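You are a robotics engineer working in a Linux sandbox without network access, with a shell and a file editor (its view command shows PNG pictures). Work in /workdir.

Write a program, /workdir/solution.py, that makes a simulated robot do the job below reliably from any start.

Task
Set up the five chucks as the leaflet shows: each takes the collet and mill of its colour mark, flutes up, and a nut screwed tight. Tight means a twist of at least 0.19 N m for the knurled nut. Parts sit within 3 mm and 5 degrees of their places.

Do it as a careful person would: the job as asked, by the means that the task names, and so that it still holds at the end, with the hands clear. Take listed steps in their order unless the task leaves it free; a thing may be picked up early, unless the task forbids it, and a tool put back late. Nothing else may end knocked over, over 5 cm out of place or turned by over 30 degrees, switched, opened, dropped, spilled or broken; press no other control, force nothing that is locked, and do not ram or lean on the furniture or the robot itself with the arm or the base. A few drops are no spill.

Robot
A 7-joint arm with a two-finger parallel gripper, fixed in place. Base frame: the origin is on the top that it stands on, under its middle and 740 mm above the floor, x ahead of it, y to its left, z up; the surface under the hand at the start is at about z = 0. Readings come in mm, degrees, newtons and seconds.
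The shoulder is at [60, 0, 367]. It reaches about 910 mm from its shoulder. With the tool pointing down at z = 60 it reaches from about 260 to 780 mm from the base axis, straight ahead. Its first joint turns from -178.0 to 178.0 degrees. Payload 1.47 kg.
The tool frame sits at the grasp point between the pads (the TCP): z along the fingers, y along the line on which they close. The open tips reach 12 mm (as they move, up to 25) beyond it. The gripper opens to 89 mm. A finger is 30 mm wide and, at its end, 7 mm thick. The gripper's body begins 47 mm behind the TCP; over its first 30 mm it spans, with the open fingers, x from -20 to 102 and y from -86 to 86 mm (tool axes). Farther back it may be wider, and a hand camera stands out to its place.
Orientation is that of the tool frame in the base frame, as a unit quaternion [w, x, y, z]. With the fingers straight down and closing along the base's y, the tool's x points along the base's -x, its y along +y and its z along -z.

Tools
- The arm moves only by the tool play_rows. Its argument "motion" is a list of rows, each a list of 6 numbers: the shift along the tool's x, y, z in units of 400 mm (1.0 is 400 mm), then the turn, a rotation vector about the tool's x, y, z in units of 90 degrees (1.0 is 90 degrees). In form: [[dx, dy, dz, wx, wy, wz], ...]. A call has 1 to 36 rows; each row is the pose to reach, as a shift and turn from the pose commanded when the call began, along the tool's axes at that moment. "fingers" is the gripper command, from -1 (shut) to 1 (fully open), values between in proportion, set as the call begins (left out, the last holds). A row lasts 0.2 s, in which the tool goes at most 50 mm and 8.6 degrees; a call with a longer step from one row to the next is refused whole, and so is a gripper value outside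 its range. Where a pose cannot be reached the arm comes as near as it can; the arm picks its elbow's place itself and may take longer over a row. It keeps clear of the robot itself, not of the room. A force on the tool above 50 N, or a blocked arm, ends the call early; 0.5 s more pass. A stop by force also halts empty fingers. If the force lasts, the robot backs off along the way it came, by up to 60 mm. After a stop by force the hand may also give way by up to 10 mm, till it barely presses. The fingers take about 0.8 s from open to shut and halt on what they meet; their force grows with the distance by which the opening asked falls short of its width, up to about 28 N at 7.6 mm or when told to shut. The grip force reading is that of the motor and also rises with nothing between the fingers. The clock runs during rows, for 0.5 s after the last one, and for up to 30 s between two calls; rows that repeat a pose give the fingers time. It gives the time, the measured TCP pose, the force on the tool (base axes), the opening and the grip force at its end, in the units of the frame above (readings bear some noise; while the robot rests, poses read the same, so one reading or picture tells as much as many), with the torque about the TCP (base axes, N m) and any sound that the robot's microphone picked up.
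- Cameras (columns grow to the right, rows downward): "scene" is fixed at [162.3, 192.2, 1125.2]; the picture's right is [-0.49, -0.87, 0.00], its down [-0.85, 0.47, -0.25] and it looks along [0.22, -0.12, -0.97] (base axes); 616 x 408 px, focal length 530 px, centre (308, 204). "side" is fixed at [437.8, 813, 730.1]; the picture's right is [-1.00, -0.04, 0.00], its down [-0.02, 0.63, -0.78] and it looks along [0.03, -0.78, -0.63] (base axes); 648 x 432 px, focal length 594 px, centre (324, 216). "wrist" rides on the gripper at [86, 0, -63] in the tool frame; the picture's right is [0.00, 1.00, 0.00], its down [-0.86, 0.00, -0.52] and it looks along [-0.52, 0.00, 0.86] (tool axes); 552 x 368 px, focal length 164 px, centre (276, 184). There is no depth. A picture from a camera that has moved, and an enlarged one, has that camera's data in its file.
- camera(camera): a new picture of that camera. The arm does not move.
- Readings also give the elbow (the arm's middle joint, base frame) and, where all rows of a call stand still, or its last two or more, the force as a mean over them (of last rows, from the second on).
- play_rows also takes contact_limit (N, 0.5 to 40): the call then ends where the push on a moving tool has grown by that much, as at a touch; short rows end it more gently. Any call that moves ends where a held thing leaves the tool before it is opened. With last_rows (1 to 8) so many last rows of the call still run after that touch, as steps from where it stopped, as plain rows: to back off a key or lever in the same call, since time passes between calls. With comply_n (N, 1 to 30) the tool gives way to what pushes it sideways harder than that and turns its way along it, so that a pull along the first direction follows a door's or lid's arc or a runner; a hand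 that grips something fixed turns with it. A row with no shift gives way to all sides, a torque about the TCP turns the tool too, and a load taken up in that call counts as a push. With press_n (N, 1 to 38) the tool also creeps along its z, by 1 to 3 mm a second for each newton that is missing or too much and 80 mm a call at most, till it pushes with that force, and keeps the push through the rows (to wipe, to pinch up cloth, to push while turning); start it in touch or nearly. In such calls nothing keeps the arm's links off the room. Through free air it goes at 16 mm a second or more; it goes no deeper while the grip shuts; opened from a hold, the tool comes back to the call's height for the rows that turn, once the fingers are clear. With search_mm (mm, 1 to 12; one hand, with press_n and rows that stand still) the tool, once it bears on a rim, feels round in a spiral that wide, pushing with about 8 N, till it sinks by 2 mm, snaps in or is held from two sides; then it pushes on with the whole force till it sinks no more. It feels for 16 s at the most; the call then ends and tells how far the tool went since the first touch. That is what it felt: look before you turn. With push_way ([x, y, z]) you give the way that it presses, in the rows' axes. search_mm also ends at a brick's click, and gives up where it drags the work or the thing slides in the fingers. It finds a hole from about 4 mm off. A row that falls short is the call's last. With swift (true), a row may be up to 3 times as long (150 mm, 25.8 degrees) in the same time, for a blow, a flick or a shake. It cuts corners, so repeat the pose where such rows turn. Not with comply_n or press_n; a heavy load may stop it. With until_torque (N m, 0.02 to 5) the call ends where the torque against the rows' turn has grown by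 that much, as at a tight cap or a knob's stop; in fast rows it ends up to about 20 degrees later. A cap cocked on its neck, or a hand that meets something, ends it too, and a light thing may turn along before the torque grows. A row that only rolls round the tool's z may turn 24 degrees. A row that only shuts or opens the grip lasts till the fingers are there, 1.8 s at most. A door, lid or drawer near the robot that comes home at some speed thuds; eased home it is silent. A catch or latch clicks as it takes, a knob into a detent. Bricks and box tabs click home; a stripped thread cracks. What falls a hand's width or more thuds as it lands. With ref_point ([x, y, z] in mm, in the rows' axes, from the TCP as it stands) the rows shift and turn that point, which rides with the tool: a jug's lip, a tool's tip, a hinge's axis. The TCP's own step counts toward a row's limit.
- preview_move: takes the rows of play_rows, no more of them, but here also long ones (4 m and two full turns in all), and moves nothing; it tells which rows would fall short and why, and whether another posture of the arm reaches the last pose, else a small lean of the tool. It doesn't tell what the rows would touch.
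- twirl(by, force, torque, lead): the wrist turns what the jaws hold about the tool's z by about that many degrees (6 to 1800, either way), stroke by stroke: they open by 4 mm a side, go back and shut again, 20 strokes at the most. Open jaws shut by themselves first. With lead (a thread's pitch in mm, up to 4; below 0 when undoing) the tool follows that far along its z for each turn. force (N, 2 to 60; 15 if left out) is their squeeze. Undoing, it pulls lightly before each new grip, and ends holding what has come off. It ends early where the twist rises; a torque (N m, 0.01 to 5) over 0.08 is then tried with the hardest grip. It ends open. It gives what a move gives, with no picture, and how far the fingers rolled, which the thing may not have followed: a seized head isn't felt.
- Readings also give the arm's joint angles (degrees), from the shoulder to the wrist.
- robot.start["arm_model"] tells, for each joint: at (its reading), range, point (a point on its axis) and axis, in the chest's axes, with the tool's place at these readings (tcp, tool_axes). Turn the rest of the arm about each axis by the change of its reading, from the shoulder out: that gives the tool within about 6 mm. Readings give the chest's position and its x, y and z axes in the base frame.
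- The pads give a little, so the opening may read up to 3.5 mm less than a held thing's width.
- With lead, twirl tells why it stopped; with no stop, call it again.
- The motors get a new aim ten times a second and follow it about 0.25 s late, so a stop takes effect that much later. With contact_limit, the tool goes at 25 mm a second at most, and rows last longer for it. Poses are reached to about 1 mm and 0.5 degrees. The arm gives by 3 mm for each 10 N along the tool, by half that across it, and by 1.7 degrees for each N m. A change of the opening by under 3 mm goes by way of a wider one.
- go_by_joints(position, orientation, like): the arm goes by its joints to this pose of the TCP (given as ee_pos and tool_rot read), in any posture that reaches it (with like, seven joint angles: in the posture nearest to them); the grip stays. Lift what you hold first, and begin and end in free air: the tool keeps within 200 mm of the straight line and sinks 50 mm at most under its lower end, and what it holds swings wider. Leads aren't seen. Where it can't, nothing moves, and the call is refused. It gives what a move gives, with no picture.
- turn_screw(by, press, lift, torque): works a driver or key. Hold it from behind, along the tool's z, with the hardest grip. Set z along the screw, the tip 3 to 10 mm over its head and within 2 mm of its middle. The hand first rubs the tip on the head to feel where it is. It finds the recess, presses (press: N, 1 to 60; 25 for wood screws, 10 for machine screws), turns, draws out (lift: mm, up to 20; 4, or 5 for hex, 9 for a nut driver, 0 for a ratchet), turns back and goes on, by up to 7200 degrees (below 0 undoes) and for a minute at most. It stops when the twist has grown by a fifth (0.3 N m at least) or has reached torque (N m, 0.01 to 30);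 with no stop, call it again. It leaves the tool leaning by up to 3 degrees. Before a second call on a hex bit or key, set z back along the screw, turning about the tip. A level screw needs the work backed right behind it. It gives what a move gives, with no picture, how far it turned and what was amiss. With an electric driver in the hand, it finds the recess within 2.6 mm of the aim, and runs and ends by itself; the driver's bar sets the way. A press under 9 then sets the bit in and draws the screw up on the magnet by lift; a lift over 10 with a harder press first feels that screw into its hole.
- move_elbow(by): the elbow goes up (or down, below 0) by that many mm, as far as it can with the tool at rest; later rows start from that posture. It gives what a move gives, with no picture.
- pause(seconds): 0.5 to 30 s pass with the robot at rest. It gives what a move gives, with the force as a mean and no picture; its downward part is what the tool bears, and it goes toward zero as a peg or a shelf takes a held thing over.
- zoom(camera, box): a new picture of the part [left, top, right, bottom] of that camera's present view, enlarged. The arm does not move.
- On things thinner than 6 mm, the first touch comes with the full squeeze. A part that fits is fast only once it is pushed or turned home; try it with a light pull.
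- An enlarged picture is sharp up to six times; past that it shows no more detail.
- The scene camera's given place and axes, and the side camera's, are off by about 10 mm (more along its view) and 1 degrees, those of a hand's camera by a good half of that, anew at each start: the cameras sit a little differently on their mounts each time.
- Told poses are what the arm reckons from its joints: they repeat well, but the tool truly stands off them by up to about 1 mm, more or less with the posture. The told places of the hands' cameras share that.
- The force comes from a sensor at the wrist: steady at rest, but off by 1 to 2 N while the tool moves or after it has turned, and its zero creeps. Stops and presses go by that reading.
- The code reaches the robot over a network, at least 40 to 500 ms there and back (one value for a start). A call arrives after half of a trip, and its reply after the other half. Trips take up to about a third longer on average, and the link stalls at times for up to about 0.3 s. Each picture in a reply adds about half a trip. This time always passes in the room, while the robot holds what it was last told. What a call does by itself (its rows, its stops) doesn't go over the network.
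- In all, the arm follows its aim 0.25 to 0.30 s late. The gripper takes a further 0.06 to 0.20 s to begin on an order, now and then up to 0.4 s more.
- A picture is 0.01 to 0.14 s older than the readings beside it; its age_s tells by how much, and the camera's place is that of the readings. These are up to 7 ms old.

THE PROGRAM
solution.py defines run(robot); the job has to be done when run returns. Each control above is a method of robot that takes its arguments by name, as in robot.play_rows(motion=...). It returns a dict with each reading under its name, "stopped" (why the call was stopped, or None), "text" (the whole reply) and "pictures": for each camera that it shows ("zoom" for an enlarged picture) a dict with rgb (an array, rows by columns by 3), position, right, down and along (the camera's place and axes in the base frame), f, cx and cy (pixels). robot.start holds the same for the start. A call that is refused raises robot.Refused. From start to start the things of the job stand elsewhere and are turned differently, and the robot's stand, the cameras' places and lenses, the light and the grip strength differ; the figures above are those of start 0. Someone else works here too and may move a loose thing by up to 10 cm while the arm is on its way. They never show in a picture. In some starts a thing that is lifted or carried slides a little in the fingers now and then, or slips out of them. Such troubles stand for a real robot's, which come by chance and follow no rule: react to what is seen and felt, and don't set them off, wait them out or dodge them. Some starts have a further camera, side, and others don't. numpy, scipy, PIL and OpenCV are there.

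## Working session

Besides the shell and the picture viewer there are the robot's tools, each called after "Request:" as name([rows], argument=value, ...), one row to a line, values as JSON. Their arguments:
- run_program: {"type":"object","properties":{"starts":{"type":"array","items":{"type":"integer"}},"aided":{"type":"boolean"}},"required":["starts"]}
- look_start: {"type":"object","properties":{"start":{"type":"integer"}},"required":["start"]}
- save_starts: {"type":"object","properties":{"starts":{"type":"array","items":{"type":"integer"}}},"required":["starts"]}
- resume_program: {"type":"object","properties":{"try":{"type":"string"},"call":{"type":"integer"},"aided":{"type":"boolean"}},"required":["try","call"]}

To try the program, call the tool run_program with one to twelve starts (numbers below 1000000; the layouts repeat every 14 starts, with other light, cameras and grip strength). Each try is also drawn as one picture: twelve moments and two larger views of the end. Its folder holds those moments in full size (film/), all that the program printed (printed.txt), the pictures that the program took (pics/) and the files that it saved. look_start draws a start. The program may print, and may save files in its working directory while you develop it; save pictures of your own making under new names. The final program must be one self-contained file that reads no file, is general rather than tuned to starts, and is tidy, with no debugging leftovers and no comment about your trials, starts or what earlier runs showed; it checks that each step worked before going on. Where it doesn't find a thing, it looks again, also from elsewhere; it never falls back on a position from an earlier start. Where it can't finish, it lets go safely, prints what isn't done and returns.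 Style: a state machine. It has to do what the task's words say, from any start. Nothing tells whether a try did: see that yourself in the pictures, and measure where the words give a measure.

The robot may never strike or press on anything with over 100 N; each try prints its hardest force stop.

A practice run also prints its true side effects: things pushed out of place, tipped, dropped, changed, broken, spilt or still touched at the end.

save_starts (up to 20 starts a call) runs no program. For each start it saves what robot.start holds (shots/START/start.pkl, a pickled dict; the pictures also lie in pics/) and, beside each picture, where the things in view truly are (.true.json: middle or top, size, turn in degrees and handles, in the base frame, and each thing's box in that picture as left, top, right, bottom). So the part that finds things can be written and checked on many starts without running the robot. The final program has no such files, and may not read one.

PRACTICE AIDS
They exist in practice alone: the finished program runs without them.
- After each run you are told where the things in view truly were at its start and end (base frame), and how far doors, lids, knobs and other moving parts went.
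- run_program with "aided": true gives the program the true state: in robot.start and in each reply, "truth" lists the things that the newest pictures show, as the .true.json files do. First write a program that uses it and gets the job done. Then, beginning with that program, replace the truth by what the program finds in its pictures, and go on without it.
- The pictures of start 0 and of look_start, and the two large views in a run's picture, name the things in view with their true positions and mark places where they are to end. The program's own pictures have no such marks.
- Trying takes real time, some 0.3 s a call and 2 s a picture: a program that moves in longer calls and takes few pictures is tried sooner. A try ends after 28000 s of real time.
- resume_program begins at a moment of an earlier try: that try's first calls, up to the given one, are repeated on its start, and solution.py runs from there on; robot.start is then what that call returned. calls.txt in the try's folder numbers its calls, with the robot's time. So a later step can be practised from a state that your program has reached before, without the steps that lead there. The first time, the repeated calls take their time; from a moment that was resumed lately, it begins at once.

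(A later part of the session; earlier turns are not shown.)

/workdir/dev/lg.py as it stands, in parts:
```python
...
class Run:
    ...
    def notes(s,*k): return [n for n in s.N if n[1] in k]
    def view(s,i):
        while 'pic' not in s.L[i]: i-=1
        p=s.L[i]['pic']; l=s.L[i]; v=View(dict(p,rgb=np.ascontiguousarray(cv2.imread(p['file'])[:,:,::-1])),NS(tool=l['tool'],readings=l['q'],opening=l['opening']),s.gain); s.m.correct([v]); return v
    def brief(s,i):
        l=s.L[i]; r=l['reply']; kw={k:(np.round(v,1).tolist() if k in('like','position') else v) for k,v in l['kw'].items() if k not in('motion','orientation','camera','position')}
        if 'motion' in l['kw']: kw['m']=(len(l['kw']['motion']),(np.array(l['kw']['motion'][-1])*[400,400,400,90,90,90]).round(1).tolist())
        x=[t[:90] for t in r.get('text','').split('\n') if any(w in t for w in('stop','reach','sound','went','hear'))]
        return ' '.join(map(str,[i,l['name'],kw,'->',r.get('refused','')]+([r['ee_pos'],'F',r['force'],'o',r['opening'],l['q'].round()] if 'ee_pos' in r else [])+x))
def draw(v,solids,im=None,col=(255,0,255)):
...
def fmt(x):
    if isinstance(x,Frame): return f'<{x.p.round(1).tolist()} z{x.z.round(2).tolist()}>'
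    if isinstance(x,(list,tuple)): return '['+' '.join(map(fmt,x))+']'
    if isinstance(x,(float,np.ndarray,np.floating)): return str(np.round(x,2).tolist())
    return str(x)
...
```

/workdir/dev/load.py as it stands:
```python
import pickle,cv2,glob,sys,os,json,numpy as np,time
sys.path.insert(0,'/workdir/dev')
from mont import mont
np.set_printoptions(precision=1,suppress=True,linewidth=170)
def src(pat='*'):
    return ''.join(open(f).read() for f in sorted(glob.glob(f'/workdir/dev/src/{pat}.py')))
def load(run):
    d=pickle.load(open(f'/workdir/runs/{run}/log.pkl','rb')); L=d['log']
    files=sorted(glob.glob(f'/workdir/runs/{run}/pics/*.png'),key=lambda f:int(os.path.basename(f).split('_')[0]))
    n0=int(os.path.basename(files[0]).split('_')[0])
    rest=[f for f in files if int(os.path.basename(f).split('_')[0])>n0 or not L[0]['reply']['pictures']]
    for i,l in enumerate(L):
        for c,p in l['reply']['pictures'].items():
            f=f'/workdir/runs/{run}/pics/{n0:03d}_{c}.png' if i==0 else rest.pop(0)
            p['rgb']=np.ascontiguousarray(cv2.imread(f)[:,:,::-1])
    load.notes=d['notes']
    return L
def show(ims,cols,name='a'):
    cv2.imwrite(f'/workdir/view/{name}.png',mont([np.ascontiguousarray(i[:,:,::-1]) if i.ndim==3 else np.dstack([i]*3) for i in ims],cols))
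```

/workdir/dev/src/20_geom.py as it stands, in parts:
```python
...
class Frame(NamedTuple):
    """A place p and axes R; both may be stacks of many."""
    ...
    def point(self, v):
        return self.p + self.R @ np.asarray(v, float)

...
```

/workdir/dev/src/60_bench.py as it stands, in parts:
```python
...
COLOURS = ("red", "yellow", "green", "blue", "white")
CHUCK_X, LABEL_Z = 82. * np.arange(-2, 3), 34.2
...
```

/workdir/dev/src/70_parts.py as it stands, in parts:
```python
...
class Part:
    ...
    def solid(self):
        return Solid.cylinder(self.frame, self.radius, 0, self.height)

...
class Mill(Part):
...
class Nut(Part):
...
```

Request:
run_program(starts=[179,180,181,182,183,185,187,191], aided=true)

```text
start 179: the program ran to its end; ended at 1396 s after 803 calls; force stops 0; side effects: none; picture: runs/023_start179/film.png
truly, at the start (base frame, mm): chuck setting block middle [337.0, 21.0, 46.0], turned -132.0 degrees; red-topped collet middle [529.0, 61.0, 20.0], turned 149.0 degrees; red-banded mill middle [589.0, 302.0, 47.0], turned -135.0 degrees; yellow-topped collet middle [789.0, 255.0, 20.0], turned -156.0 degrees; yellow-banded mill middle [747.0, 144.0, 41.0], turned -135.0 degrees; green-topped collet middle [414.0, -59.0, 20.0], turned 52.0 degrees; green-banded mill middle [668.0, 223.0, 51.0], turned -135.0 degrees; blue-topped collet middle [324.0, 196.0, 20.0], turned 75.0 degrees; blue-banded mill middle [629.0, 262.0, 43.0], turned -135.0 degrees; white-topped collet middle [415.0, 285.0, 20.0], turned -153.0 degrees; white-banded mill middle [708.0, 183.0, 48.0], turned -135.0 degrees; knurled nut middle [138.0, -152.0, 19.0], turned -135.0 degrees; knurled nut middle [353.0, -381.0, 11.0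], turned 17.0 degrees; knurled nut middle [361.0, -140.0, 11.0], turned 75.0 degrees; knurled nut middle [205.0, -451.0, 11.0], turned -1.0 degrees; knurled nut middle [219.0, -302.0, 19.0], turned 167.0 degrees
truly, at the end (base frame, mm): chuck setting block middle [337.0, 21.0, 46.0], turned -132.0 degrees; red-topped collet middle [446.0, 144.0, 82.0], turned 152.0 degrees; red-banded mill middle [446.0, 144.0, 104.0], turned -158.0 degrees; yellow-topped collet middle [392.0, 82.0, 82.0], turned 126.0 degrees; yellow-banded mill middle [392.0, 82.0, 98.0], turned -167.0 degrees; green-topped collet middle [338.0, 21.0, 82.0], turned 48.0 degrees; green-banded mill middle [338.0, 21.0, 108.0], turned -34.0 degrees; blue-topped collet middle [283.0, -40.0, 82.0], turned 101.0 degrees; blue-banded mill middle [283.0, -40.0, 100.0], turned -157.0 degrees; white-topped collet middle [229.0, -101.0, 82.0], turned -18.0 degrees; white-banded mill middle [229.0, -101.0, 105.0], turned -103.0 degrees; knurled nut middle [228.0, -102.0, 91.0], turned -92.0 degrees; knurled nut middle [392.0, 82.0, 92.0], turned -124.0 degrees; knurled nut middle [337.0, 21.0, 92.0], turned -156.0 degrees; knurled nut middle [446.0, 144.0, 91.0], turned 172.0 degrees; knurled nut middle [283.0, -40.0, 91.0], turned 83.0 degrees
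carry: the mill of the green chuck has left the fingers (on purpose)
carry: the mill of the white chuck has left the fingers (on purpose)
shove: the hand cannot get round the mill of the white chuck
carry: the nut of the yellow chuck has left the fingers (on purpose)
carry: the nut of the blue chuck has left the fingers (on purpose)
calls 804 wall 2304 cpu 303 MB 327

start 180: the program ran to its end; ended at 2736 s after 1363 calls; force stops 0; side effects: set collet blue on the floor; picture: runs/023_start180/film.png
truly, at the start (base frame, mm): chuck setting block middle [399.0, 71.0, 46.0], turned -137.0 degrees; red-topped collet middle [828.0, 16.0, 20.0], turned -176.0 degrees; red-banded mill middle [621.0, 351.0, 47.0], turned -133.0 degrees; yellow-topped collet middle [597.0, 119.0, 20.0], turned -18.0 degrees; yellow-banded mill middle [785.0, 199.0, 41.0], turned -133.0 degrees; green-topped collet middle [325.0, 156.0, 20.0], turned 10.0 degrees; green-banded mill middle [703.0, 275.0, 51.0], turned -133.0 degrees; blue-topped collet middle [785.0, 54.0, 20.0], turned -142.0 degrees; blue-banded mill middle [662.0, 313.0, 43.0], turned -133.0 degrees; white-topped collet middle [551.0, 389.0, 20.0], turned 63.0 degrees; white-banded mill middle [744.0, 237.0, 48.0], turned -133.0 degrees; knurled nut middle [218.0, 72.0, 11.0], turned 101.0 degrees; knurled nut middle [131.0, -213.0, 19.0], turned -122.0 degrees; knurled nut middle [355.0, -135.0, 11.0], turned 48.0 degrees; knurled nut middle [386.0, -348.0, 11.0], turned 122.0 degrees; knurled nut middle [258.0, -418.0, 11.0], turned -91.0 degrees
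truly, at the end (base frame, mm): chuck setting block middle [399.0, 71.0, 46.0], turned -137.0 degrees; red-topped collet middle [520.0, 182.0, 82.0], turned -110.0 degrees; red-banded mill middle [521.0, 182.0, 104.0], turned -156.0 degrees; yellow-topped collet middle [460.0, 126.0, 82.0], turned 13.0 degrees; yellow-banded mill middle [461.0, 126.0, 98.0], turned -125.0 degrees; green-topped collet middle [399.0, 71.0, 82.0], turned -90.0 degrees; green-banded mill middle [399.0, 71.0, 108.0], turned -101.0 degrees; blue-topped collet middle [1448.0, 3.0, -726.0], turned -7.0 degrees; blue-banded mill middle [662.0, 313.0, 43.0], turned -133.0 degrees; white-topped collet middle [279.0, -40.0, 82.0], turned 140.0 degrees; white-banded mill middle [279.0, -40.0, 105.0], turned -35.0 degrees; knurled nut middle [520.0, 182.0, 92.0], turned -43.0 degrees; knurled nut middle [279.0, -40.0, 91.0], turned 47.0 degrees; knurled nut middle [355.0, -135.0, 11.0], turned 48.0 degrees; knurled nut middle [399.0, 71.0, 92.0], turned -47.0 degrees; knurled nut middle [465.0, 125.0, 96.0], turned 143.0 degrees
carry: the collet of the green chuck has left the fingers (on purpose)
grasp: the fingers did not close on the collet of the white chuck
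carry: the collet of the blue chuck has left the fingers (on purpose)
carry: the nut of the yellow chuck has left the fingers (on purpose)
carry: the nut of the green chuck has left the fingers (on purpose)
carry: the nut of the white chuck has left the fingers (on purpose)
carry: the nut of the red chuck has left the fingers (on purpose)
not done: the collet of the blue chuck
not done: the mill of the blue chuck
not done: the nut of the yellow chuck
not done: the nut of the blue chuck
calls 1364 wall 3801 cpu 813 MB 406

start 181: the program ran to its end; ended at 1465 s after 771 calls; force stops 0; side effects: none; picture: runs/023_start181/film.png
truly, at the start (base frame, mm): chuck setting block middle [370.0, -195.0, 46.0], turned 180.0 degrees; red-topped collet middle [528.0, -313.0, 20.0], turned 20.0 degrees; red-banded mill middle [730.0, -153.0, 47.0], turned 180.0 degrees; yellow-topped collet middle [476.0, -22.0, 20.0], turned -118.0 degrees; yellow-banded mill middle [730.0, -377.0, 41.0], turned 180.0 degrees; green-topped collet middle [295.0, -297.0, 20.0], turned -105.0 degrees; green-banded mill middle [730.0, -265.0, 51.0], turned 180.0 degrees; blue-topped collet middle [724.0, 32.0, 20.0], turned 48.0 degrees; blue-banded mill middle [730.0, -209.0, 43.0], turned 180.0 degrees; white-topped collet middle [650.0, -540.0, 20.0], turned 133.0 degrees; white-banded mill middle [730.0, -321.0, 48.0], turned 180.0 degrees; knurled nut middle [98.0, -175.0, 19.0], turned 176.0 degrees; knurled nut middle [15.0, -212.0, 19.0], turned 176.0 degrees; knurled nut middle [92.0, -260.0, 19.0], turned 176.0 degrees; knurled nut middle [-130.0, -306.0, 11.0], turned -165.0 degrees; knurled nut middle [23.0, -384.0, 17.0], turned -156.0 degrees
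truly, at the end (base frame, mm): chuck setting block middle [370.0, -195.0, 46.0], turned 180.0 degrees; red-topped collet middle [534.0, -195.0, 82.0], turned 34.0 degrees; red-banded mill middle [534.0, -195.0, 104.0], turned 159.0 degrees; yellow-topped collet middle [452.0, -195.0, 82.0], turned 31.0 degrees; yellow-banded mill middle [452.0, -195.0, 98.0], turned 165.0 degrees; green-topped collet middle [370.0, -195.0, 82.0], turned -15.0 degrees; green-banded mill middle [370.0, -195.0, 108.0], turned 150.0 degrees; blue-topped collet middle [288.0, -195.0, 82.0], turned 21.0 degrees; blue-banded mill middle [288.0, -195.0, 100.0], turned 172.0 degrees; white-topped collet middle [205.0, -195.0, 82.0], turned 83.0 degrees; white-banded mill middle [205.0, -194.0, 105.0], turned 23.0 degrees; knurled nut middle [206.0, -195.0, 92.0], turned -68.0 degrees; knurled nut middle [452.0, -195.0, 92.0], turned 12.0 degrees; knurled nut middle [370.0, -195.0, 92.0], turned 25.0 degrees; knurled nut middle [534.0, -195.0, 92.0], turned 69.0 degrees; knurled nut middle [288.0, -195.0, 92.0], turned 83.0 degrees
carry: the collet of the yellow chuck has left the fingers (on purpose)
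carry: the collet of the white chuck has left the fingers (on purpose)
carry: the mill of the blue chuck has left the fingers (on purpose)
approach: the nut of the blue chuck rests otherwise than was thought
carry: the nut of the green chuck has left the fingers (on purpose)
park: the nut of the white chuck has left the fingers (on purpose)
calls 772 wall 2289 cpu 268 MB 344

start 182: the program ran to its end; ended at 2381 s after 1107 calls; force stops 0; side effects: set mill white on the floor; picture: runs/023_start182/film.png
truly, at the start (base frame, mm): chuck setting block middle [373.0, 6.0, 46.0], turned -133.0 degrees; red-topped collet middle [571.0, 28.0, 20.0], turned 145.0 degrees; red-banded mill middle [589.0, 302.0, 47.0], turned -135.0 degrees; yellow-topped collet middle [457.0, 303.0, 20.0], turned 76.0 degrees; yellow-banded mill middle [747.0, 144.0, 41.0], turned -135.0 degrees; green-topped collet middle [794.0, 211.0, 20.0], turned -36.0 degrees; green-banded mill middle [668.0, 223.0, 51.0], turned -135.0 degrees; blue-topped collet middle [790.0, -38.0, 20.0], turned -59.0 degrees; blue-banded mill middle [629.0, 262.0, 43.0], turned -135.0 degrees; white-topped collet middle [612.0, 166.0, 25.0], turned -135.0 degrees; white-banded mill middle [708.0, 183.0, 48.0], turned -135.0 degrees; knurled nut middle [168.0, 32.0, 11.0], turned -116.0 degrees; knurled nut middle [109.0, -218.0, 19.0], turned -135.0 degrees; knurled nut middle [195.0, -190.0, 19.0], turned -135.0 degrees; knurled nut middle [110.0, -354.0, 11.0], turned 79.0 degrees; knurled nut middle [377.0, -386.0, 11.0], turned -98.0 degrees
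truly, at the end (base frame, mm): chuck setting block middle [373.0, 6.0, 46.0], turned -133.0 degrees; red-topped collet middle [486.0, 126.0, 82.0], turned 146.0 degrees; red-banded mill middle [486.0, 126.0, 104.0], turned -150.0 degrees; yellow-topped collet middle [429.0, 66.0, 82.0], turned 18.0 degrees; yellow-banded mill middle [429.0, 66.0, 98.0], turned 179.0 degrees; green-topped collet middle [374.0, 6.0, 82.0], turned 6.0 degrees; green-banded mill middle [374.0, 6.0, 108.0], turned -151.0 degrees; blue-topped collet middle [318.0, -54.0, 82.0], turned 170.0 degrees; blue-banded mill middle [318.0, -54.0, 100.0], turned -165.0 degrees; white-topped collet middle [261.0, -114.0, 82.0], turned -150.0 degrees; white-banded mill middle [978.0, 382.0, -733.0], turned -34.0 degrees; knurled nut middle [429.0, 66.0, 91.0], turned -8.0 degrees; knurled nut middle [317.0, -54.0, 92.0], turned 63.0 degrees; knurled nut middle [195.0, -190.0, 19.0], turned -135.0 degrees; knurled nut middle [373.0, 6.0, 92.0], turned -67.0 degrees; knurled nut middle [486.0, 126.0, 92.0], turned 139.0 degrees
carry: the mill of the white chuck has left the fingers (on purpose)
carry: the mill of the yellow chuck has left the fingers (on purpose)
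carry: the nut of the green chuck has left the fingers (on purpose)
not done: the mill of the white chuck
not done: the nut of the white chuck
calls 1108 wall 3417 cpu 658 MB 414

start 183: the program ran to its end; ended at 2182 s after 993 calls; force stops 0; side effects: none; picture: runs/023_start183/film.png
truly, at the start (base frame, mm): chuck setting block middle [359.0, -2.0, 46.0], turned -136.0 degrees; red-topped collet middle [519.0, 6.0, 20.0], turned 179.0 degrees; red-banded mill middle [589.0, 302.0, 47.0], turned -135.0 degrees; yellow-topped collet middle [578.0, 65.0, 20.0], turned -160.0 degrees; yellow-banded mill middle [747.0, 144.0, 41.0], turned -135.0 degrees; green-topped collet middle [291.0, 75.0, 20.0], turned 166.0 degrees; green-banded mill middle [668.0, 223.0, 51.0], turned -135.0 degrees; blue-topped collet middle [831.0, 108.0, 20.0], turned 60.0 degrees; blue-banded mill middle [629.0, 262.0, 43.0], turned -135.0 degrees; white-topped collet middle [414.0, 292.0, 20.0], turned 83.0 degrees; white-banded mill middle [708.0, 183.0, 48.0], turned -135.0 degrees; knurled nut middle [138.0, -152.0, 19.0], turned -135.0 degrees; knurled nut middle [111.0, -239.0, 19.0], turned -135.0 degrees; knurled nut middle [305.0, -278.0, 16.0], turned 45.0 degrees; knurled nut middle [48.0, -369.0, 11.0], turned 54.0 degrees; knurled nut middle [363.0, -396.0, 11.0], turned 116.0 degrees
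truly, at the end (base frame, mm): chuck setting block middle [359.0, -2.0, 46.0], turned -136.0 degrees; red-topped collet middle [477.0, 112.0, 82.0], turned -176.0 degrees; red-banded mill middle [477.0, 112.0, 104.0], turned -165.0 degrees; yellow-topped collet middle [419.0, 55.0, 82.0], turned 165.0 degrees; yellow-banded mill middle [419.0, 55.0, 98.0], turned -149.0 degrees; green-topped collet middle [360.0, -2.0, 82.0], turned 165.0 degrees; green-banded mill middle [355.0, -58.0, 42.0], turned -136.0 degrees; blue-topped collet middle [301.0, -60.0, 82.0], turned -60.0 degrees; blue-banded mill middle [301.0, -60.0, 100.0], turned 97.0 degrees; white-topped collet middle [242.0, -117.0, 82.0], turned -109.0 degrees; white-banded mill middle [242.0, -117.0, 105.0], turned 8.0 degrees; knurled nut middle [242.0, -117.0, 91.0], turned -60.0 degrees; knurled nut middle [418.0, 55.0, 92.0], turned 120.0 degrees; knurled nut middle [359.0, -2.0, 92.0], turned -51.0 degrees; knurled nut middle [301.0, -59.0, 92.0], turned -70.0 degrees; knurled nut middle [477.0, 113.0, 92.0], turned -134.0 degrees
grasp: the fingers did not close on the collet of the yellow chuck
carry: the mill of the blue chuck has left the fingers (on purpose)
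carry: the mill of the green chuck has left the fingers (on purpose)
carry: the nut of the red chuck has left the fingers (on purpose)
approach: the nut of the red chuck rests otherwise than was thought
nudge: the hand cannot get round the nut of the green chuck
park: the nut of the green chuck has left the fingers (on purpose)
approach: the nut of the red chuck rests otherwise than was thought
approach: the nut of the red chuck rests otherwise than was thought
calls 994 wall 3276 cpu 523 MB 325

start 185: the program ran to its end; ended at 2387 s after 1151 calls; force stops 0; side effects: none; picture: runs/023_start185/film.png
truly, at the start (base frame, mm): chuck setting block middle [298.0, 133.0, 46.0], turned -51.0 degrees; red-topped collet middle [777.0, 188.0, 20.0], turned -73.0 degrees; red-banded mill middle [571.0, 304.0, 47.0], turned -132.0 degrees; yellow-topped collet middle [365.0, 297.0, 20.0], turned -103.0 degrees; yellow-banded mill middle [738.0, 154.0, 41.0], turned -132.0 degrees; green-topped collet middle [500.0, 124.0, 20.0], turned -10.0 degrees; green-banded mill middle [654.0, 229.0, 51.0], turned -132.0 degrees; blue-topped collet middle [817.0, -52.0, 20.0], turned -102.0 degrees; blue-banded mill middle [613.0, 267.0, 43.0], turned -132.0 degrees; white-topped collet middle [803.0, 34.0, 20.0], turned -107.0 degrees; white-banded mill middle [696.0, 192.0, 48.0], turned -132.0 degrees; knurled nut middle [176.0, -18.0, 11.0], turned -103.0 degrees; knurled nut middle [189.0, -350.0, 19.0], turned -77.0 degrees; knurled nut middle [200.0, -205.0, 19.0], turned -137.0 degrees; knurled nut middle [265.0, -84.0, 11.0], turned -11.0 degrees; knurled nut middle [313.0, -190.0, 11.0], turned -65.0 degrees
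truly, at the end (base frame, mm): chuck setting block middle [298.0, 133.0, 46.0], turned -51.0 degrees; red-topped collet middle [195.0, 261.0, 82.0], turned 27.0 degrees; red-banded mill middle [195.0, 261.0, 104.0], turned -123.0 degrees; yellow-topped collet middle [247.0, 196.0, 82.0], turned -118.0 degrees; yellow-banded mill middle [247.0, 197.0, 98.0], turned 1.0 degrees; green-topped collet middle [298.0, 132.0, 82.0], turned 10.0 degrees; green-banded mill middle [298.0, 132.0, 108.0], turned -180.0 degrees; blue-topped collet middle [350.0, 68.0, 82.0], turned 161.0 degrees; blue-banded mill middle [349.0, 68.0, 100.0], turned -179.0 degrees; white-topped collet middle [400.0, 4.0, 82.0], turned -83.0 degrees; white-banded mill middle [400.0, 4.0, 105.0], turned -134.0 degrees; knurled nut middle [247.0, 197.0, 92.0], turned 158.0 degrees; knurled nut middle [400.0, 4.0, 92.0], turned 153.0 degrees; knurled nut middle [298.0, 133.0, 92.0], turned 90.0 degrees; knurled nut middle [196.0, 261.0, 92.0], turned 64.0 degrees; knurled nut middle [349.0, 69.0, 92.0], turned 48.0 degrees
carry: the collet of the red chuck has left the fingers (on purpose)
carry: the collet of the blue chuck has left the fingers (on purpose)
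carry: the mill of the blue chuck has left the fingers (on purpose)
carry: the mill of the white chuck has left the fingers (on purpose)
carry: the mill of the yellow chuck has left the fingers (on purpose)
shove: the hand cannot get round the mill of the yellow chuck
shove: the hand cannot get round the mill of the yellow chuck
shove: the hand cannot get round the mill of the yellow chuck
insert: the mill of the white chuck does not go home
insert: the mill of the white chuck does not go home
carry: the nut of the red chuck has left the fingers (on purpose)
calls 1152 wall 3850 cpu 646 MB 347

start 187: the program ran to its end; ended at 1644 s after 867 calls; force stops 0; side effects: none; picture: runs/023_start187/film.png
truly, at the start (base frame, mm): chuck setting block middle [348.0, 27.0, 46.0], turned 46.0 degrees; red-topped collet middle [451.0, -46.0, 20.0], turned 95.0 degrees; red-banded mill middle [595.0, 284.0, 47.0], turned -131.0 degrees; yellow-topped collet middle [297.0, 215.0, 20.0], turned 16.0 degrees; yellow-banded mill middle [764.0, 137.0, 41.0], turned -131.0 degrees; green-topped collet middle [868.0, 123.0, 20.0], turned -83.0 degrees; green-banded mill middle [680.0, 211.0, 51.0], turned -131.0 degrees; blue-topped collet middle [460.0, 324.0, 20.0], turned 136.0 degrees; blue-banded mill middle [638.0, 248.0, 43.0], turned -131.0 degrees; white-topped collet middle [627.0, 151.0, 25.0], turned -131.0 degrees; white-banded mill middle [722.0, 174.0, 48.0], turned -131.0 degrees; knurled nut middle [138.0, -152.0, 19.0], turned -135.0 degrees; knurled nut middle [111.0, -239.0, 19.0], turned -135.0 degrees; knurled nut middle [248.0, 156.0, 11.0], turned -56.0 degrees; knurled nut middle [135.0, -433.0, 11.0], turned 60.0 degrees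; knurled nut middle [368.0, -410.0, 11.0], turned 120.0 degrees
truly, at the end (base frame, mm): chuck setting block middle [348.0, 27.0, 46.0], turned 46.0 degrees; red-topped collet middle [234.0, -92.0, 82.0], turned -79.0 degrees; red-banded mill middle [163.0, -115.0, 6.0], turned -134.0 degrees; yellow-topped collet middle [291.0, -32.0, 82.0], turned 88.0 degrees; yellow-banded mill middle [291.0, -32.0, 98.0], turned 118.0 degrees; green-topped collet middle [348.0, 26.0, 82.0], turned 164.0 degrees; green-banded mill middle [348.0, 26.0, 108.0], turned -153.0 degrees; blue-topped collet middle [405.0, 86.0, 82.0], turned 81.0 degrees; blue-banded mill middle [562.0, 317.0, 5.0], turned 127.0 degrees; white-topped collet middle [461.0, 145.0, 82.0], turned -115.0 degrees; white-banded mill middle [461.0, 145.0, 105.0], turned -51.0 degrees; knurled nut middle [461.0, 145.0, 92.0], turned 135.0 degrees; knurled nut middle [234.0, -92.0, 92.0], turned -111.0 degrees; knurled nut middle [248.0, 156.0, 11.0], turned -56.0 degrees; knurled nut middle [348.0, 27.0, 92.0], turned -95.0 degrees; knurled nut middle [291.0, -32.0, 92.0], turned -69.0 degrees
carry: the collet of the yellow chuck has left the fingers (on purpose)
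carry: the collet of the green chuck has left the fingers (on purpose)
carry: the mill of the red chuck has left the fingers (on purpose)
carry: the mill of the blue chuck has left the fingers (on purpose)
approach: the mill of the blue chuck is not where it was
carry: the mill of the white chuck has left the fingers (on purpose)
carry: the mill of the yellow chuck has left the fingers (on purpose)
grasp: the hand met something on its way to the mill of the blue chuck
grasp: the hand met something on its way to the mill of the blue chuck
grasp: the hand met something on its way to the mill of the blue chuck
grasp: the hand met something on its way to the mill of the blue chuck
grasp: the hand met something on its way to the mill of the blue chuck
grasp: the hand met something on its way to the mill of the blue chuck
grasp: the hand met something on its way to the mill of the blue chuck
not done: the mill of the blue chuck
not done: the nut of the blue chuck
calls 868 wall 2585 cpu 361 MB 345

start 191: the program ran to its end; ended at 2145 s after 1214 calls; force stops 0; side effects: none; picture: runs/023_start191/film.png
truly, at the start (base frame, mm): chuck setting block middle [351.0, 28.0, 46.0], turned -136.0 degrees; red-topped collet middle [538.0, 44.0, 20.0], turned 82.0 degrees; red-banded mill middle [589.0, 302.0, 47.0], turned -135.0 degrees; yellow-topped collet middle [473.0, 327.0, 20.0], turned 86.0 degrees; yellow-banded mill middle [747.0, 144.0, 41.0], turned -135.0 degrees; green-topped collet middle [474.0, -21.0, 20.0], turned -48.0 degrees; green-banded mill middle [668.0, 223.0, 51.0], turned -135.0 degrees; blue-topped collet middle [770.0, 13.0, 20.0], turned 59.0 degrees; blue-banded mill middle [629.0, 262.0, 43.0], turned -135.0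 degrees; white-topped collet middle [761.0, 225.0, 20.0], turned -23.0 degrees; white-banded mill middle [708.0, 183.0, 48.0], turned -135.0 degrees; knurled nut middle [138.0, -152.0, 19.0], turned -135.0 degrees; knurled nut middle [73.0, -395.0, 11.0], turned 41.0 degrees; knurled nut middle [198.0, -212.0, 19.0], turned -135.0 degrees; knurled nut middle [332.0, -158.0, 11.0], turned -117.0 degrees; knurled nut middle [329.0, -371.0, 11.0], turned -58.0 degrees
truly, at the end (base frame, mm): chuck setting block middle [351.0, 28.0, 46.0], turned -136.0 degrees; red-topped collet middle [469.0, 143.0, 82.0], turned 101.0 degrees; red-banded mill middle [469.0, 143.0, 104.0], turned -111.0 degrees; yellow-topped collet middle [410.0, 85.0, 82.0], turned -47.0 degrees; yellow-banded mill middle [410.0, 85.0, 98.0], turned -112.0 degrees; green-topped collet middle [351.0, 29.0, 82.0], turned -4.0 degrees; green-banded mill middle [351.0, 29.0, 108.0], turned -136.0 degrees; blue-topped collet middle [292.0, -28.0, 82.0], turned 127.0 degrees; blue-banded mill middle [292.0, -28.0, 100.0], turned -143.0 degrees; white-topped collet middle [232.0, -85.0, 82.0], turned -167.0 degrees; white-banded mill middle [233.0, -85.0, 105.0], turned -135.0 degrees; knurled nut middle [233.0, -86.0, 91.0], turned 134.0 degrees; knurled nut middle [351.0, 28.0, 92.0], turned -140.0 degrees; knurled nut middle [272.0, -226.0, 17.0], turned -95.0 degrees; knurled nut middle [559.0, 76.0, 11.0], turned 47.0 degrees; knurled nut middle [409.0, 85.0, 92.0], turned 121.0 degrees
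carry: the collet of the yellow chuck has left the fingers (on purpose)
carry: the mill of the white chuck has left the fingers (on purpose)
carry: the nut of the red chuck has left the fingers (on purpose)
approach: the nut of the red chuck rests otherwise than was thought
carry: the nut of the blue chuck has left the fingers (on purpose)
approach: the nut of the blue chuck rests otherwise than was thought
approach: the nut of the red chuck is not where it was
approach: the nut of the red chuck rests otherwise than was thought
nudge: the hand cannot get round the nut of the blue chuck
approach: the nut of the blue chuck rests otherwise than was thought
approach: the nut of the red chuck rests otherwise than was thought
approach: the nut of the red chuck rests otherwise than was thought
nudge: the hand cannot get round the nut of the blue chuck
approach: the nut of the blue chuck is not where it was
approach: the nut of the red chuck rests otherwise than was thought
approach: the nut of the red chuck rests otherwise than was thought
approach: the nut of the blue chuck is not where it was
approach: the nut of the blue chuck rests otherwise than was thought
approach: the nut of the red chuck rests otherwise than was thought
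nudge: the hand cannot get round the nut of the blue chuck
not done: the nut of the red chuck
not done: the nut of the blue chuck
calls 1215 wall 3106 cpu 569 MB 280
```

```bash
cd /workdir/dev; cat > /tmp/a.py <<'E'
from lg import *
ims=[]
for f in sorted(glob.glob('/workdir/runs/0*/log.pkl')):
    s=f.split('/')[3]
    if int(s[:3])<20 or s[:3]=='021': continue
    N=[n for n in pickle.load(open(f,'rb'))['notes'] if n[1]=='seated' and len(n)==4]
    if N:
        R=Run(s); b=R.notes('bench')[0][2]
        for n in N:
            print(s,fmt(n))
            p=Mill(n[2]); p.frame=Frame(b.point([CHUCK_X[COLOURS.index(n[2])],0,62]))
            if n[3]>.1: ims.append(draw(R.view(n[0]-1),[p.solid()]))
R=Run('023_191')
k=0
for n in R.notes('locate','examine','option','trouble'):
    if n[0]>440 and k<34 and (n[1]!='option'): print(fmt(n)[:140]); k+=1
show(ims[:6],3)
E
./py /tmp/a.py
```

```text
020_start154 [392 seated blue 0.0]
020_start154 [396 seated blue 1.0]
020_start154 [463 seated white -2.8]
020_start157 [278 seated blue 0.15]
020_start157 [281 seated blue 1.0]
020_start157 [435 seated yellow -0.07]
020_start157 [440 seated yellow 0.6]
020_start162 [207 seated yellow -2.04]
020_start162 [311 seated green 0.0]
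020_start162 [375 seated green 0.34]
020_start164 [340 seated yellow 0.0]
020_start164 [345 seated yellow 0.51]
020_start166 [685 seated green 0.39]
022_start171 [305 seated red 0.14]
022_start171 [309 seated red 0.72]
022_start173 [255 seated white 0.78]
023_start179 [298 seated green 0.38]
023_start179 [431 seated white 0.0]
023_start179 [433 seated white 0.92]
023_start181 [370 seated blue 0.0]
023_start181 [374 seated blue 1.0]
023_start182 [579 seated yellow 0.0]
023_start182 [583 seated yellow 0.63]
023_start183 [213 seated blue -2.2]
023_start185 [336 seated white 0.04]
023_start185 [700 seated yellow 0.0]
023_start185 [703 seated yellow 0.76]
023_start185 [874 seated white 0.0]
023_start185 [878 seated white 0.91]
023_start187 [529 seated yellow 0.0]
023_start187 [531 seated yellow 0.57]
023_start191 [354 seated white 0.66]
[476 locate nut red <[331.7, -157.7, -0.0] z[0.0, 0.0, 1.0]> 0.97 0.75]
[488 trouble CARRY the nut of the red chuck has left the fingers (on purpose) True]
[499 examine nut red <[438.4, 144.7, 54.6] z[-0.0, 0.0, 1.0]> 0.31 0 [467.74, 164.91, 64.0] 3]
[547 examine nut red <[558.4, 76.1, 1.8] z[-0.0, 0.0, 1.0]> 0.8 0 [561.33, 70.85, 10.0] 3]
[550 locate nut red <[557.6, 74.2, 0.6] z[0.34, -0.0, 0.94]> 0.83 0.49]
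[550 trouble APPROACH the nut of the red chuck rests otherwise than was thought True]
[556 locate nut blue <[197.8, -211.9, 8.0] z[0.0, -0.0, 1.0]> 0.98 0.81]
[568 trouble CARRY the nut of the blue chuck has left the fingers (on purpose) True]
[576 examine nut blue <[269.7, -229.4, 12.5] z[-0.0, -0.0, 1.0]> 0.54 0 [248.13, -313.73, 38.0] 3]
[623 examine nut blue <[272.4, -227.4, 3.7] z[0.0, -0.0, 1.0]> 0.6 0 [264.34, -226.14, 10.0] 3]
[630 examine nut blue <[272.7, -226.9, 3.4] z[-0.0, 0.0, 1.0]> 0.68 0 [312.43, -240.28, 35.0] 3]
[633 locate nut blue <[263.3, -235.0, -5.7] z[-0.0, -0.1, 1.0]> 0.91 0.5]
[633 trouble APPROACH the nut of the blue chuck rests otherwise than was thought True]
[638 locate nut white <[138.1, -152.8, 8.0] z[-0.0, 0.0, 1.0]> 0.7 0.5]
[653 locate nut white <[326.9, -378.3, 0.0] z[0.0, -0.0, 1.0]> 0.94 0.75]
[711 locate nut red <[556.0, 72.9, 1.4] z[0.47, 0.15, 0.87]> 0.78 0.32]
[711 trouble APPROACH the nut of the red chuck is not where it was True]
[719 examine nut red <[558.4, 75.9, 1.6] z[-0.0, 0.0, 1.0]> 0.84 0 [561.35, 74.11, 10.96] 3]
[722 locate nut red <[557.3, 76.3, -4.6] z[-0.05, -0.18, 0.98]> 0.83 0.41]
[722 trouble APPROACH the nut of the red chuck rests otherwise than was thought True]
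[724 trouble NUDGE the hand cannot get round the nut of the blue chuck True]
[732 examine nut blue <[272.5, -227.0, 3.6] z[0.0, 0.0, 1.0]> 0.55 0 [263.24, -236.09, 5.29] 3]
[781 examine nut blue <[917.0, -77.1, 8.8] z[0.72, 0.7, 0.0]> 0.35 0 [869.63, -90.37, 10.0] 2]
[789 examine nut blue <[897.3, -95.5, 13.1] z[0.77, 0.64, -0.0]> 0.16 0 [920.54, -39.46, 35.0] 3]
[797 examine nut blue <[272.7, -227.3, 3.4] z[0.0, -0.0, 1.0]> 0.67 0 [269.88, -227.43, 11.0] 3]
[800 locate nut blue <[263.2, -234.1, -4.9] z[-0.03, -0.1, 0.99]> 0.87 0.52]
[800 trouble APPROACH the nut of the blue chuck rests otherwise than was thought True]
[806 locate nut red <[559.0, 82.3, -5.1] z[-0.02, -0.52, 0.86]> 0.96 0.44]
[806 trouble APPROACH the nut of the red chuck rests otherwise than was thought True]
[811 locate nut red <[551.9, 81.8, -5.4] z[0.05, -0.45, 0.89]> 0.55 0.45]
[811 trouble APPROACH the nut of the red chuck rests otherwise than was thought True]
[813 trouble NUDGE the hand cannot get round the nut of the blue chuck True]
[821 examine nut blue <[272.3, -226.8, 3.2] z[0.0, -0.0, 1.0]> 0.57 0 [262.86, -235.23, 6.05] 3]
[868 examine nut blue <[272.5, -227.3, 4.0] z[0.0, -0.0, 1.0]> 0.62 0 [269.88, -226.43, 11.0] 3]
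```

```bash
cd /workdir/dev; cat > /tmp/a.py <<'E'
from lg import *
ims=[]
for s,c in (('023_183','green'),('023_187','red')):
    R=Run(s)
    N=[n for n in R.notes('examine','lead') if n[2:4]==['mill',c]]
    for n in N: print(s,fmt(n))
    n=[n for n in N if n[1]=='examine'][-1]
    for g in R.notes('guess'):
        if g[0]==n[0]: print('   ',fmt(g))
    p=Mill(c); p.frame=n[4]; ims.append(draw(R.view(n[0]-1),[p.solid()]))
R=Run('023_187')
for n in R.notes('examine','locate','trouble','option'):
    if n[2:4]==['mill','blue'] or n[1]=='trouble' and 'blue' in n[3]:
        print(fmt(n)[:120])
        if n[1]=='examine': p=Mill('blue'); p.frame=n[4]; im=draw(R.view(n[0]-1),[p.solid()])
        if 'met' in n[3]: print('     ',R.brief(n[0]-1)[:150])
ims.append(im)
R=Run('023_191')
for i in (547,630):
    n=[n for n in R.notes('examine') if n[0]==i][0]; p=Nut('red'); p.frame=n[4]
    for g in R.notes('guess'):
        if g[0]==n[0]: print('   ',fmt(g))
    ims+=[draw(R.view(k),[p.solid()]) for k in range(i-12,i) if R.L[k]['name']=='zoom'][-3:]
show(ims,3)
E
./py /tmp/a.py
```

```text
023_183 [48 lead mill green 0.76 <[668.3, 224.5, 5.0] z[0.0, 0.0, 1.0]>]
023_183 [261 examine mill green <[475.3, -76.6, 63.3] z[0.68, -0.73, 0.0]> 0.22 0 [507.01, -91.73, 36.0] 3]
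023_183 [302 lead mill green 0.37 <[535.9, 65.1, 0.0] z[0.0, 0.0, 1.0]>]
023_183 [308 examine mill green <[492.1, 34.4, 7.9] z[0.9, 0.44, 0.0]> 1.21 0 [530.22, 56.7, 10.0] 3]
    [308 guess <[531.8, 52.6, -33.7] z[0.0, 0.0, 1.0]> 0.33 0.14 -0.10999999940395355]
    [308 guess <[492.1, 34.4, 7.9] z[0.9, 0.44, 0.0]> 0.97 0.71 0.41999998688697815]
    [308 guess <[488.0, 29.0, 75.0] z[-0.0, -0.0, -1.0]> 0.13 0.16 0.18000000715255737]
    [308 guess <[492.9, 35.3, 1.9] z[0.9, 0.42, 0.13]> 0.98 0.85 0.23000000417232513]
023_187 [53 lead mill red 0.74 <[595.1, 284.2, 5.0] z[0.0, 0.0, 1.0]>]
023_187 [264 examine mill red <[467.4, 122.9, 80.0] z[0.88, -0.47, 0.0]> 0.09 0 [539.39, 106.53, 30.0] 3]
023_187 [302 lead mill red 0.73 <[569.1, 19.7, 6.0] z[0.87, 0.5, 0.0]>]
023_187 [308 examine mill red <[651.5, 63.1, 5.7] z[-0.9, -0.44, 0.0]> 1.12 0 [603.75, 39.73, 10.0] 3]
    [308 guess <[611.0, 40.3, -27.3] z[0.0, -0.0, 1.0]> 0.79 0.16 0.10000000149011612]
    [308 guess <[651.5, 63.1, 5.7] z[-0.9, -0.44, 0.0]> 1.0 0.7 0.17000000178813934]
    [308 guess <[613.4, 41.0, 71.6] z[-0.0, -0.0, -1.0]> 0.7 0.16 -0.10999999940395355]
    [308 guess <[651.3, 62.9, 4.3] z[-0.9, -0.44, 0.03]> 1.0 0.71 0.20999999344348907]
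[330 locate mill blue <[637.2, 246.8, 5.0] z[-0.0, 0.0, 1.0]> 0.95 0.72]
[341 trouble CARRY the mill of the blue chuck has left the fingers (on purpose) True]
[349 examine mill blue <[524.9, 203.6, 94.1] z[0.99, -0.1, 0.0]> -0.17 0 [610.05, 214.81, 47.0] 3]
[393 examine mill blue <[729.8, 244.1, 5.4] z[-0.07, 1.0, 0.0]> 1.33 0 [728.21, 299.95, 10.0] 3]
[396 locate mill blue <[730.1, 243.9, 5.4] z[-0.08, 1.0, 0.0]> 1.0 0.72]
[415 locate mill blue <[546.4, 399.0, 10.5] z[-0.77, -0.63, 0.0]> 0.0 0.0]
[415 trouble APPROACH the mill of the blue chuck is not where it was True]
[423 examine mill blue <[592.3, 339.7, 5.5] z[-0.79, -0.61, -0.0]> 1.22 0 [510.4, 369.51, 10.56] 3]
[534 locate mill blue <[592.1, 339.2, 5.5] z[-0.79, -0.61, -0.0]> 1.0 0.72]
[537 trouble GRASP the hand met something on its way to the mill of the blue chuck True]
      536 play_rows {'contact_limit': 5, 'm': (1, [-19.3, -6.2, 24.7, 0.0, 0.0, 0.0])} ->  [529.0, 297.2, 40.1] F [-0.2, -0.2, 0.5] o 18.8 [ 42.  48.  -6. 1
[548 examine mill blue <[592.1, 339.8, 5.7] z[-0.79, -0.61, -0.0]> 1.24 0 [555.28, 310.85, 5.46] 3]
[551 locate mill blue <[591.8, 339.4, 5.7] z[-0.8, -0.61, -0.0]> 1.0 0.75]
[554 trouble GRASP the hand met something on its way to the mill of the blue chuck True]
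      553 play_rows {'contact_limit': 5, 'm': (1, [-19.0, -8.3, 24.4, 0.0, 0.0, 0.0])} ->  [537.3, 305.8, 38.7] F [-0.4, 0.3, 0.8] o 19.5 [ 46.  50.  -6. 12
[565 examine mill blue <[592.3, 339.6, 5.3] z[-0.79, -0.61, -0.0]> 1.2 0 [554.81, 311.22, 5.66] 3]
[569 locate mill blue <[592.5, 339.3, 5.3] z[-0.8, -0.6, 0.0]> 1.0 0.72]
[572 trouble GRASP the hand met something on its way to the mill of the blue chuck True]
      571 play_rows {'contact_limit': 5, 'm': (1, [-22.2, -6.2, 22.2, 0.0, 0.0, 0.0])} ->  [528.3, 296.0, 39.4] F [0.1, 0.1, 0.4] o 20.0 [ 39.  53.  -3. 130
[583 examine mill blue <[592.2, 339.6, 5.3] z[-0.79, -0.61, -0.0]> 1.25 0 [555.5, 311.23, 5.32] 3]
[587 locate mill blue <[592.0, 339.5, 5.3] z[-0.79, -0.61, -0.0]> 1.0 0.72]
[590 trouble GRASP the hand met something on its way to the mill of the blue chuck True]
      589 play_rows {'contact_limit': 5, 'm': (1, [-19.5, -4.2, 25.0, 0.0, 0.0, 0.0])} ->  [530.4, 296.2, 41.5] F [0.4, 0.3, 0.3] o 20.0 [ 37.  48.  -2. 130
[601 examine mill blue <[592.1, 339.7, 5.6] z[-0.79, -0.61, -0.0]> 1.24 0 [555.19, 311.05, 5.35] 3]
[604 locate mill blue <[592.2, 339.3, 5.6] z[-0.79, -0.61, -0.0]> 1.0 0.75]
[607 trouble GRASP the hand met something on its way to the mill of the blue chuck True]
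      606 play_rows {'contact_limit': 5, 'm': (1, [-19.0, -8.3, 24.4, 0.0, 0.0, 0.0])} ->  [537.4, 306.1, 38.6] F [-0.4, 0.3, 0.2] o 19.5 [ 46.  50.  -6. 12
[618 examine mill blue <[592.2, 339.5, 5.4] z[-0.79, -0.61, -0.0]> 1.28 0 [555.23, 311.06, 5.55] 3]
[622 locate mill blue <[592.1, 339.3, 5.4] z[-0.79, -0.61, -0.0]> 1.0 0.72]
[625 trouble GRASP the hand met something on its way to the mill of the blue chuck True]
      624 play_rows {'contact_limit': 5, 'm': (1, [-19.5, -4.2, 25.0, 0.0, 0.0, 0.0])} ->  [530.9, 296.2, 41.8] F [0.1, 0.3, 0.3] o 20.0 [ 37.  48.  -2. 130
[636 examine mill blue <[592.1, 339.6, 5.5] z[-0.79, -0.61, -0.0]> 1.25 0 [555.28, 310.89, 5.43] 3]
[640 locate mill blue <[592.2, 339.0, 5.5] z[-0.8, -0.61, -0.0]> 1.0 0.75]
[643 trouble GRASP the hand met something on its way to the mill of the blue chuck True]
      642 play_rows {'contact_limit': 5, 'm': (1, [-19.5, -4.2, 25.0, 0.0, 0.0, 0.0])} ->  [530.5, 296.4, 41.1] F [0.0, 0.5, 0.0] o 20.0 [ 37.  48.  -2. 130
[654 examine mill blue <[591.9, 339.7, 5.6] z[-0.79, -0.61, -0.0]> 1.25 0 [555.17, 310.87, 5.55] 3]
    [547 guess <[558.4, 76.1, 1.8] z[-0.0, 0.0, 1.0]> 0.94 0.4 0.2800000011920929]
    [547 guess <[551.7, 85.5, 11.9] z[0.61, -0.79, 0.0]> 0.52 0.16 -0.3499999940395355]
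    [547 guess <[558.4, 76.2, 20.8] z[-0.0, -0.0, -1.0]> 0.46 0.44 0.009999999776482582]
    [547 guess <[559.7, 73.3, -0.4] z[-0.08, 0.15, 0.98]> 0.96 0.28 0.23999999463558197]
    [630 guess <[272.7, -226.9, 3.4] z[-0.0, 0.0, 1.0]> 0.89 0.35 0.10999999940395355]
    [630 guess <[269.5, -217.8, 19.7] z[0.4, -0.92, -0.0]> 0.44 0.18 0.12999999523162842]
    [630 guess <[368.4, -247.6, 33.3] z[0.0, 0.0, -1.0]> 0.0 0.07 0.0]
    [630 guess <[272.0, -228.7, 6.3] z[0.11, 0.23, 0.97]> 0.92 0.25 0.14000000059604645]
```

View /workdir/view/a.png

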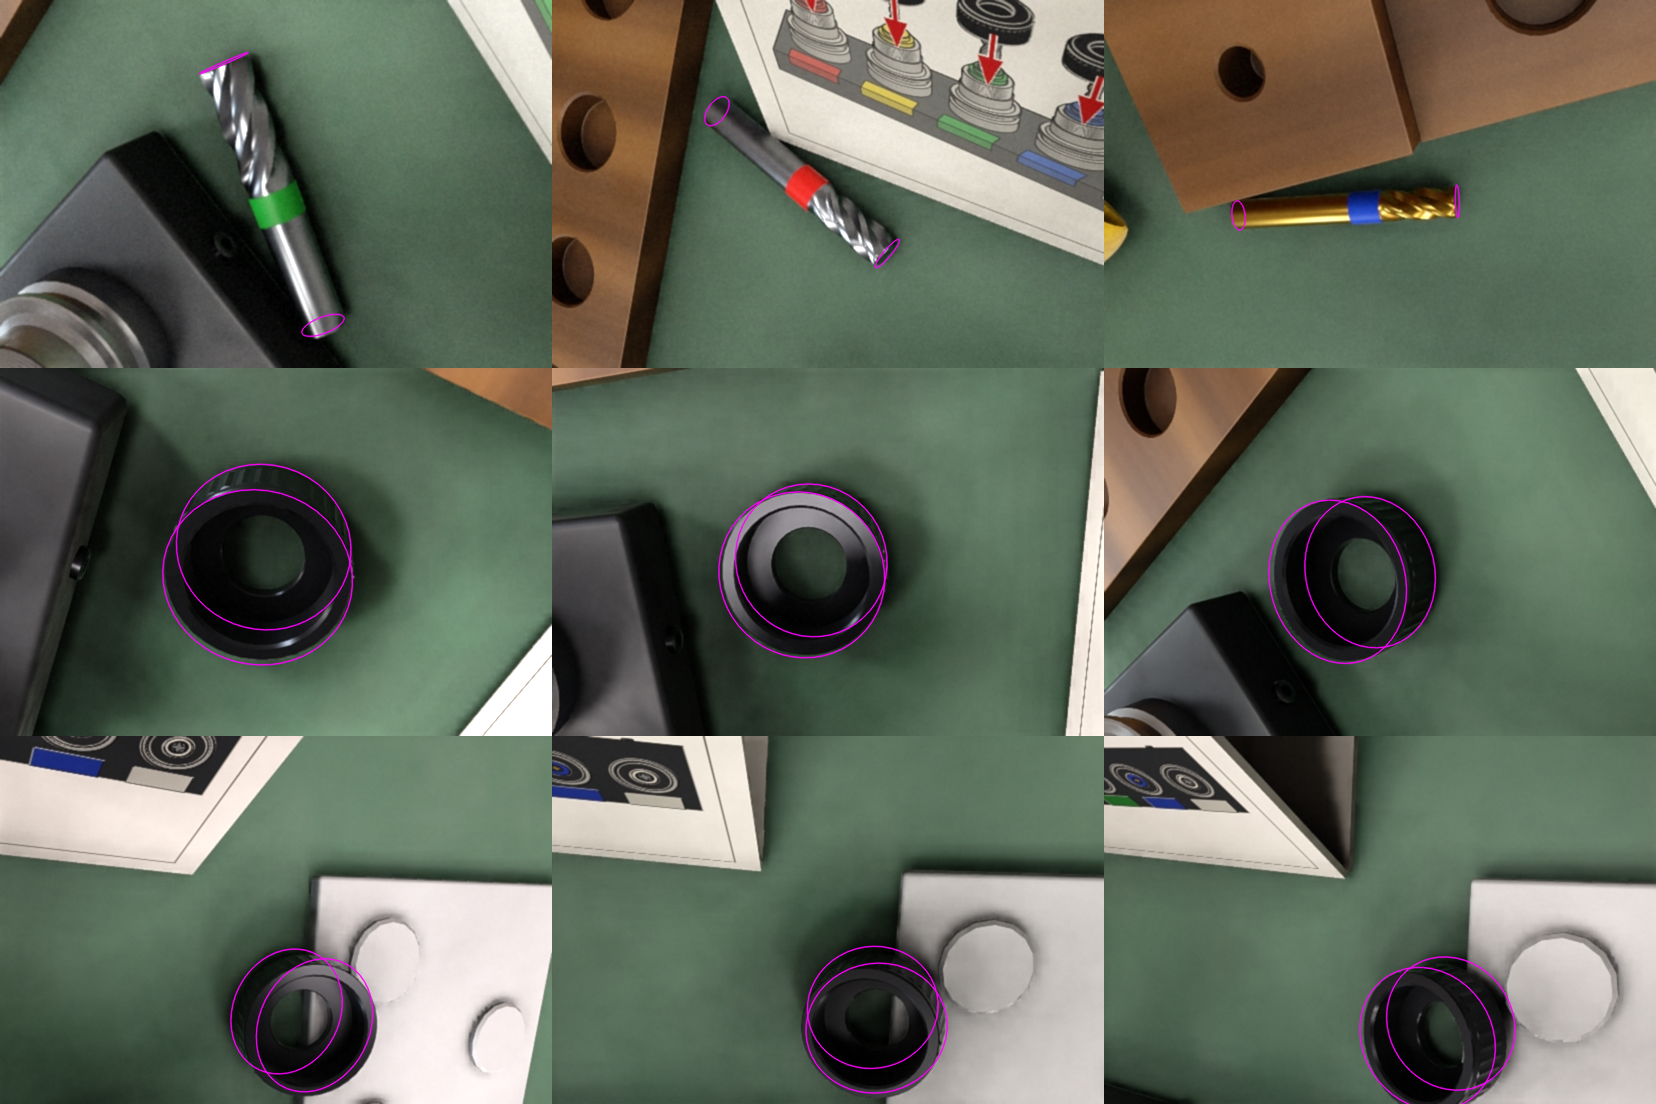

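```bash
cd /workdir/dev; cat > /tmp/b.py <<'E'
from lg import *
for s in ('023_183','023_187'):
    R=Run(s)
    for n in R.notes('option','locate','held','aim','foot','state'):
        if 308<=n[0]<332: print(fmt(n)[:170])
E
./py /tmp/b.py
```

```text
[308 state CHOOSE mill of the green chuck]
[308 state APPROACH mill of the green chuck]
[308 option -60.0 28 0 False 32.24]
[308 option 60.0 28 0 False 27.19]
[311 locate mill green <[491.6, 34.2, 7.9] z[0.9, 0.44, 0.0]> 0.98 0.88]
[311 state GRASP mill of the green chuck]
[318 held mill green <[518.7, 47.5, 91.1] z[0.9, 0.44, 0.0]> <[519.5, 50.4, 52.4] z[0.89, 0.42, 0.17]> 26.0 0.31 0.19 0.0]
[318 state CARRY mill of the green chuck]
[321 state INSERT mill of the green chuck]
[322 held mill green <[386.1, 62.6, 144.5] z[0.0, 0.0, 1.0]> <[386.1, 62.6, 144.5] z[0.0, 0.0, 1.0]> 0.0 0.0 0.0 0.0]
[322 aim <[-65.5, -0.0, 63.3] z[0.87, 0.0, -0.5]> <[359.7, -2.1, 62.0] z[-0.0, -0.0, 1.0]>]
[325 foot 60.86 62.0]
[326 state VERIFY mill of the green chuck]
[327 state CHOOSE mill of the green chuck]
[327 state APPROACH mill of the white chuck]
[327 option 0 0 0 False 0.2]
[331 locate mill white <[706.9, 184.0, 5.0] z[-0.0, -0.0, 1.0]> 0.9 0.88]
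[331 state GRASP mill of the white chuck]
[308 state CHOOSE mill of the red chuck]
[308 state APPROACH mill of the red chuck]
[308 option -60.0 19 3 False 24.29]
[311 locate mill red <[651.6, 62.5, 5.7] z[-0.9, -0.44, 0.0]> 1.0 0.72]
[311 state GRASP mill of the red chuck]
[318 held mill red <[621.6, 54.2, 85.9] z[-0.9, -0.44, 0.0]> <[622.1, 53.8, 85.9] z[-0.9, -0.44, 0.0]> 0.0 1.0 0.44 1.0]
[318 state CARRY mill of the red chuck]
[321 state INSERT mill of the red chuck]
[322 held mill red <[233.6, -91.7, 143.6] z[0.0, 0.0, 1.0]> <[233.2, -92.6, 143.6] z[0.0, 0.0, 1.0]> 0.0 1.0 0.34 0.87]
[322 aim <[55.5, 0.0, 61.9] z[-0.87, -0.0, -0.5]> <[233.8, -91.6, 0.0] z[0.0, 0.0, 1.0]>]
[325 foot 60.08 62.0]
[326 state VERIFY mill of the red chuck]
[327 state CHOOSE mill of the red chuck]
[327 state APPROACH mill of the blue chuck]
[327 option 0 0 0 False 0.09]
[330 locate mill blue <[637.2, 246.8, 5.0] z[-0.0, 0.0, 1.0]> 0.95 0.72]
[330 state GRASP mill of the blue chuck]
```

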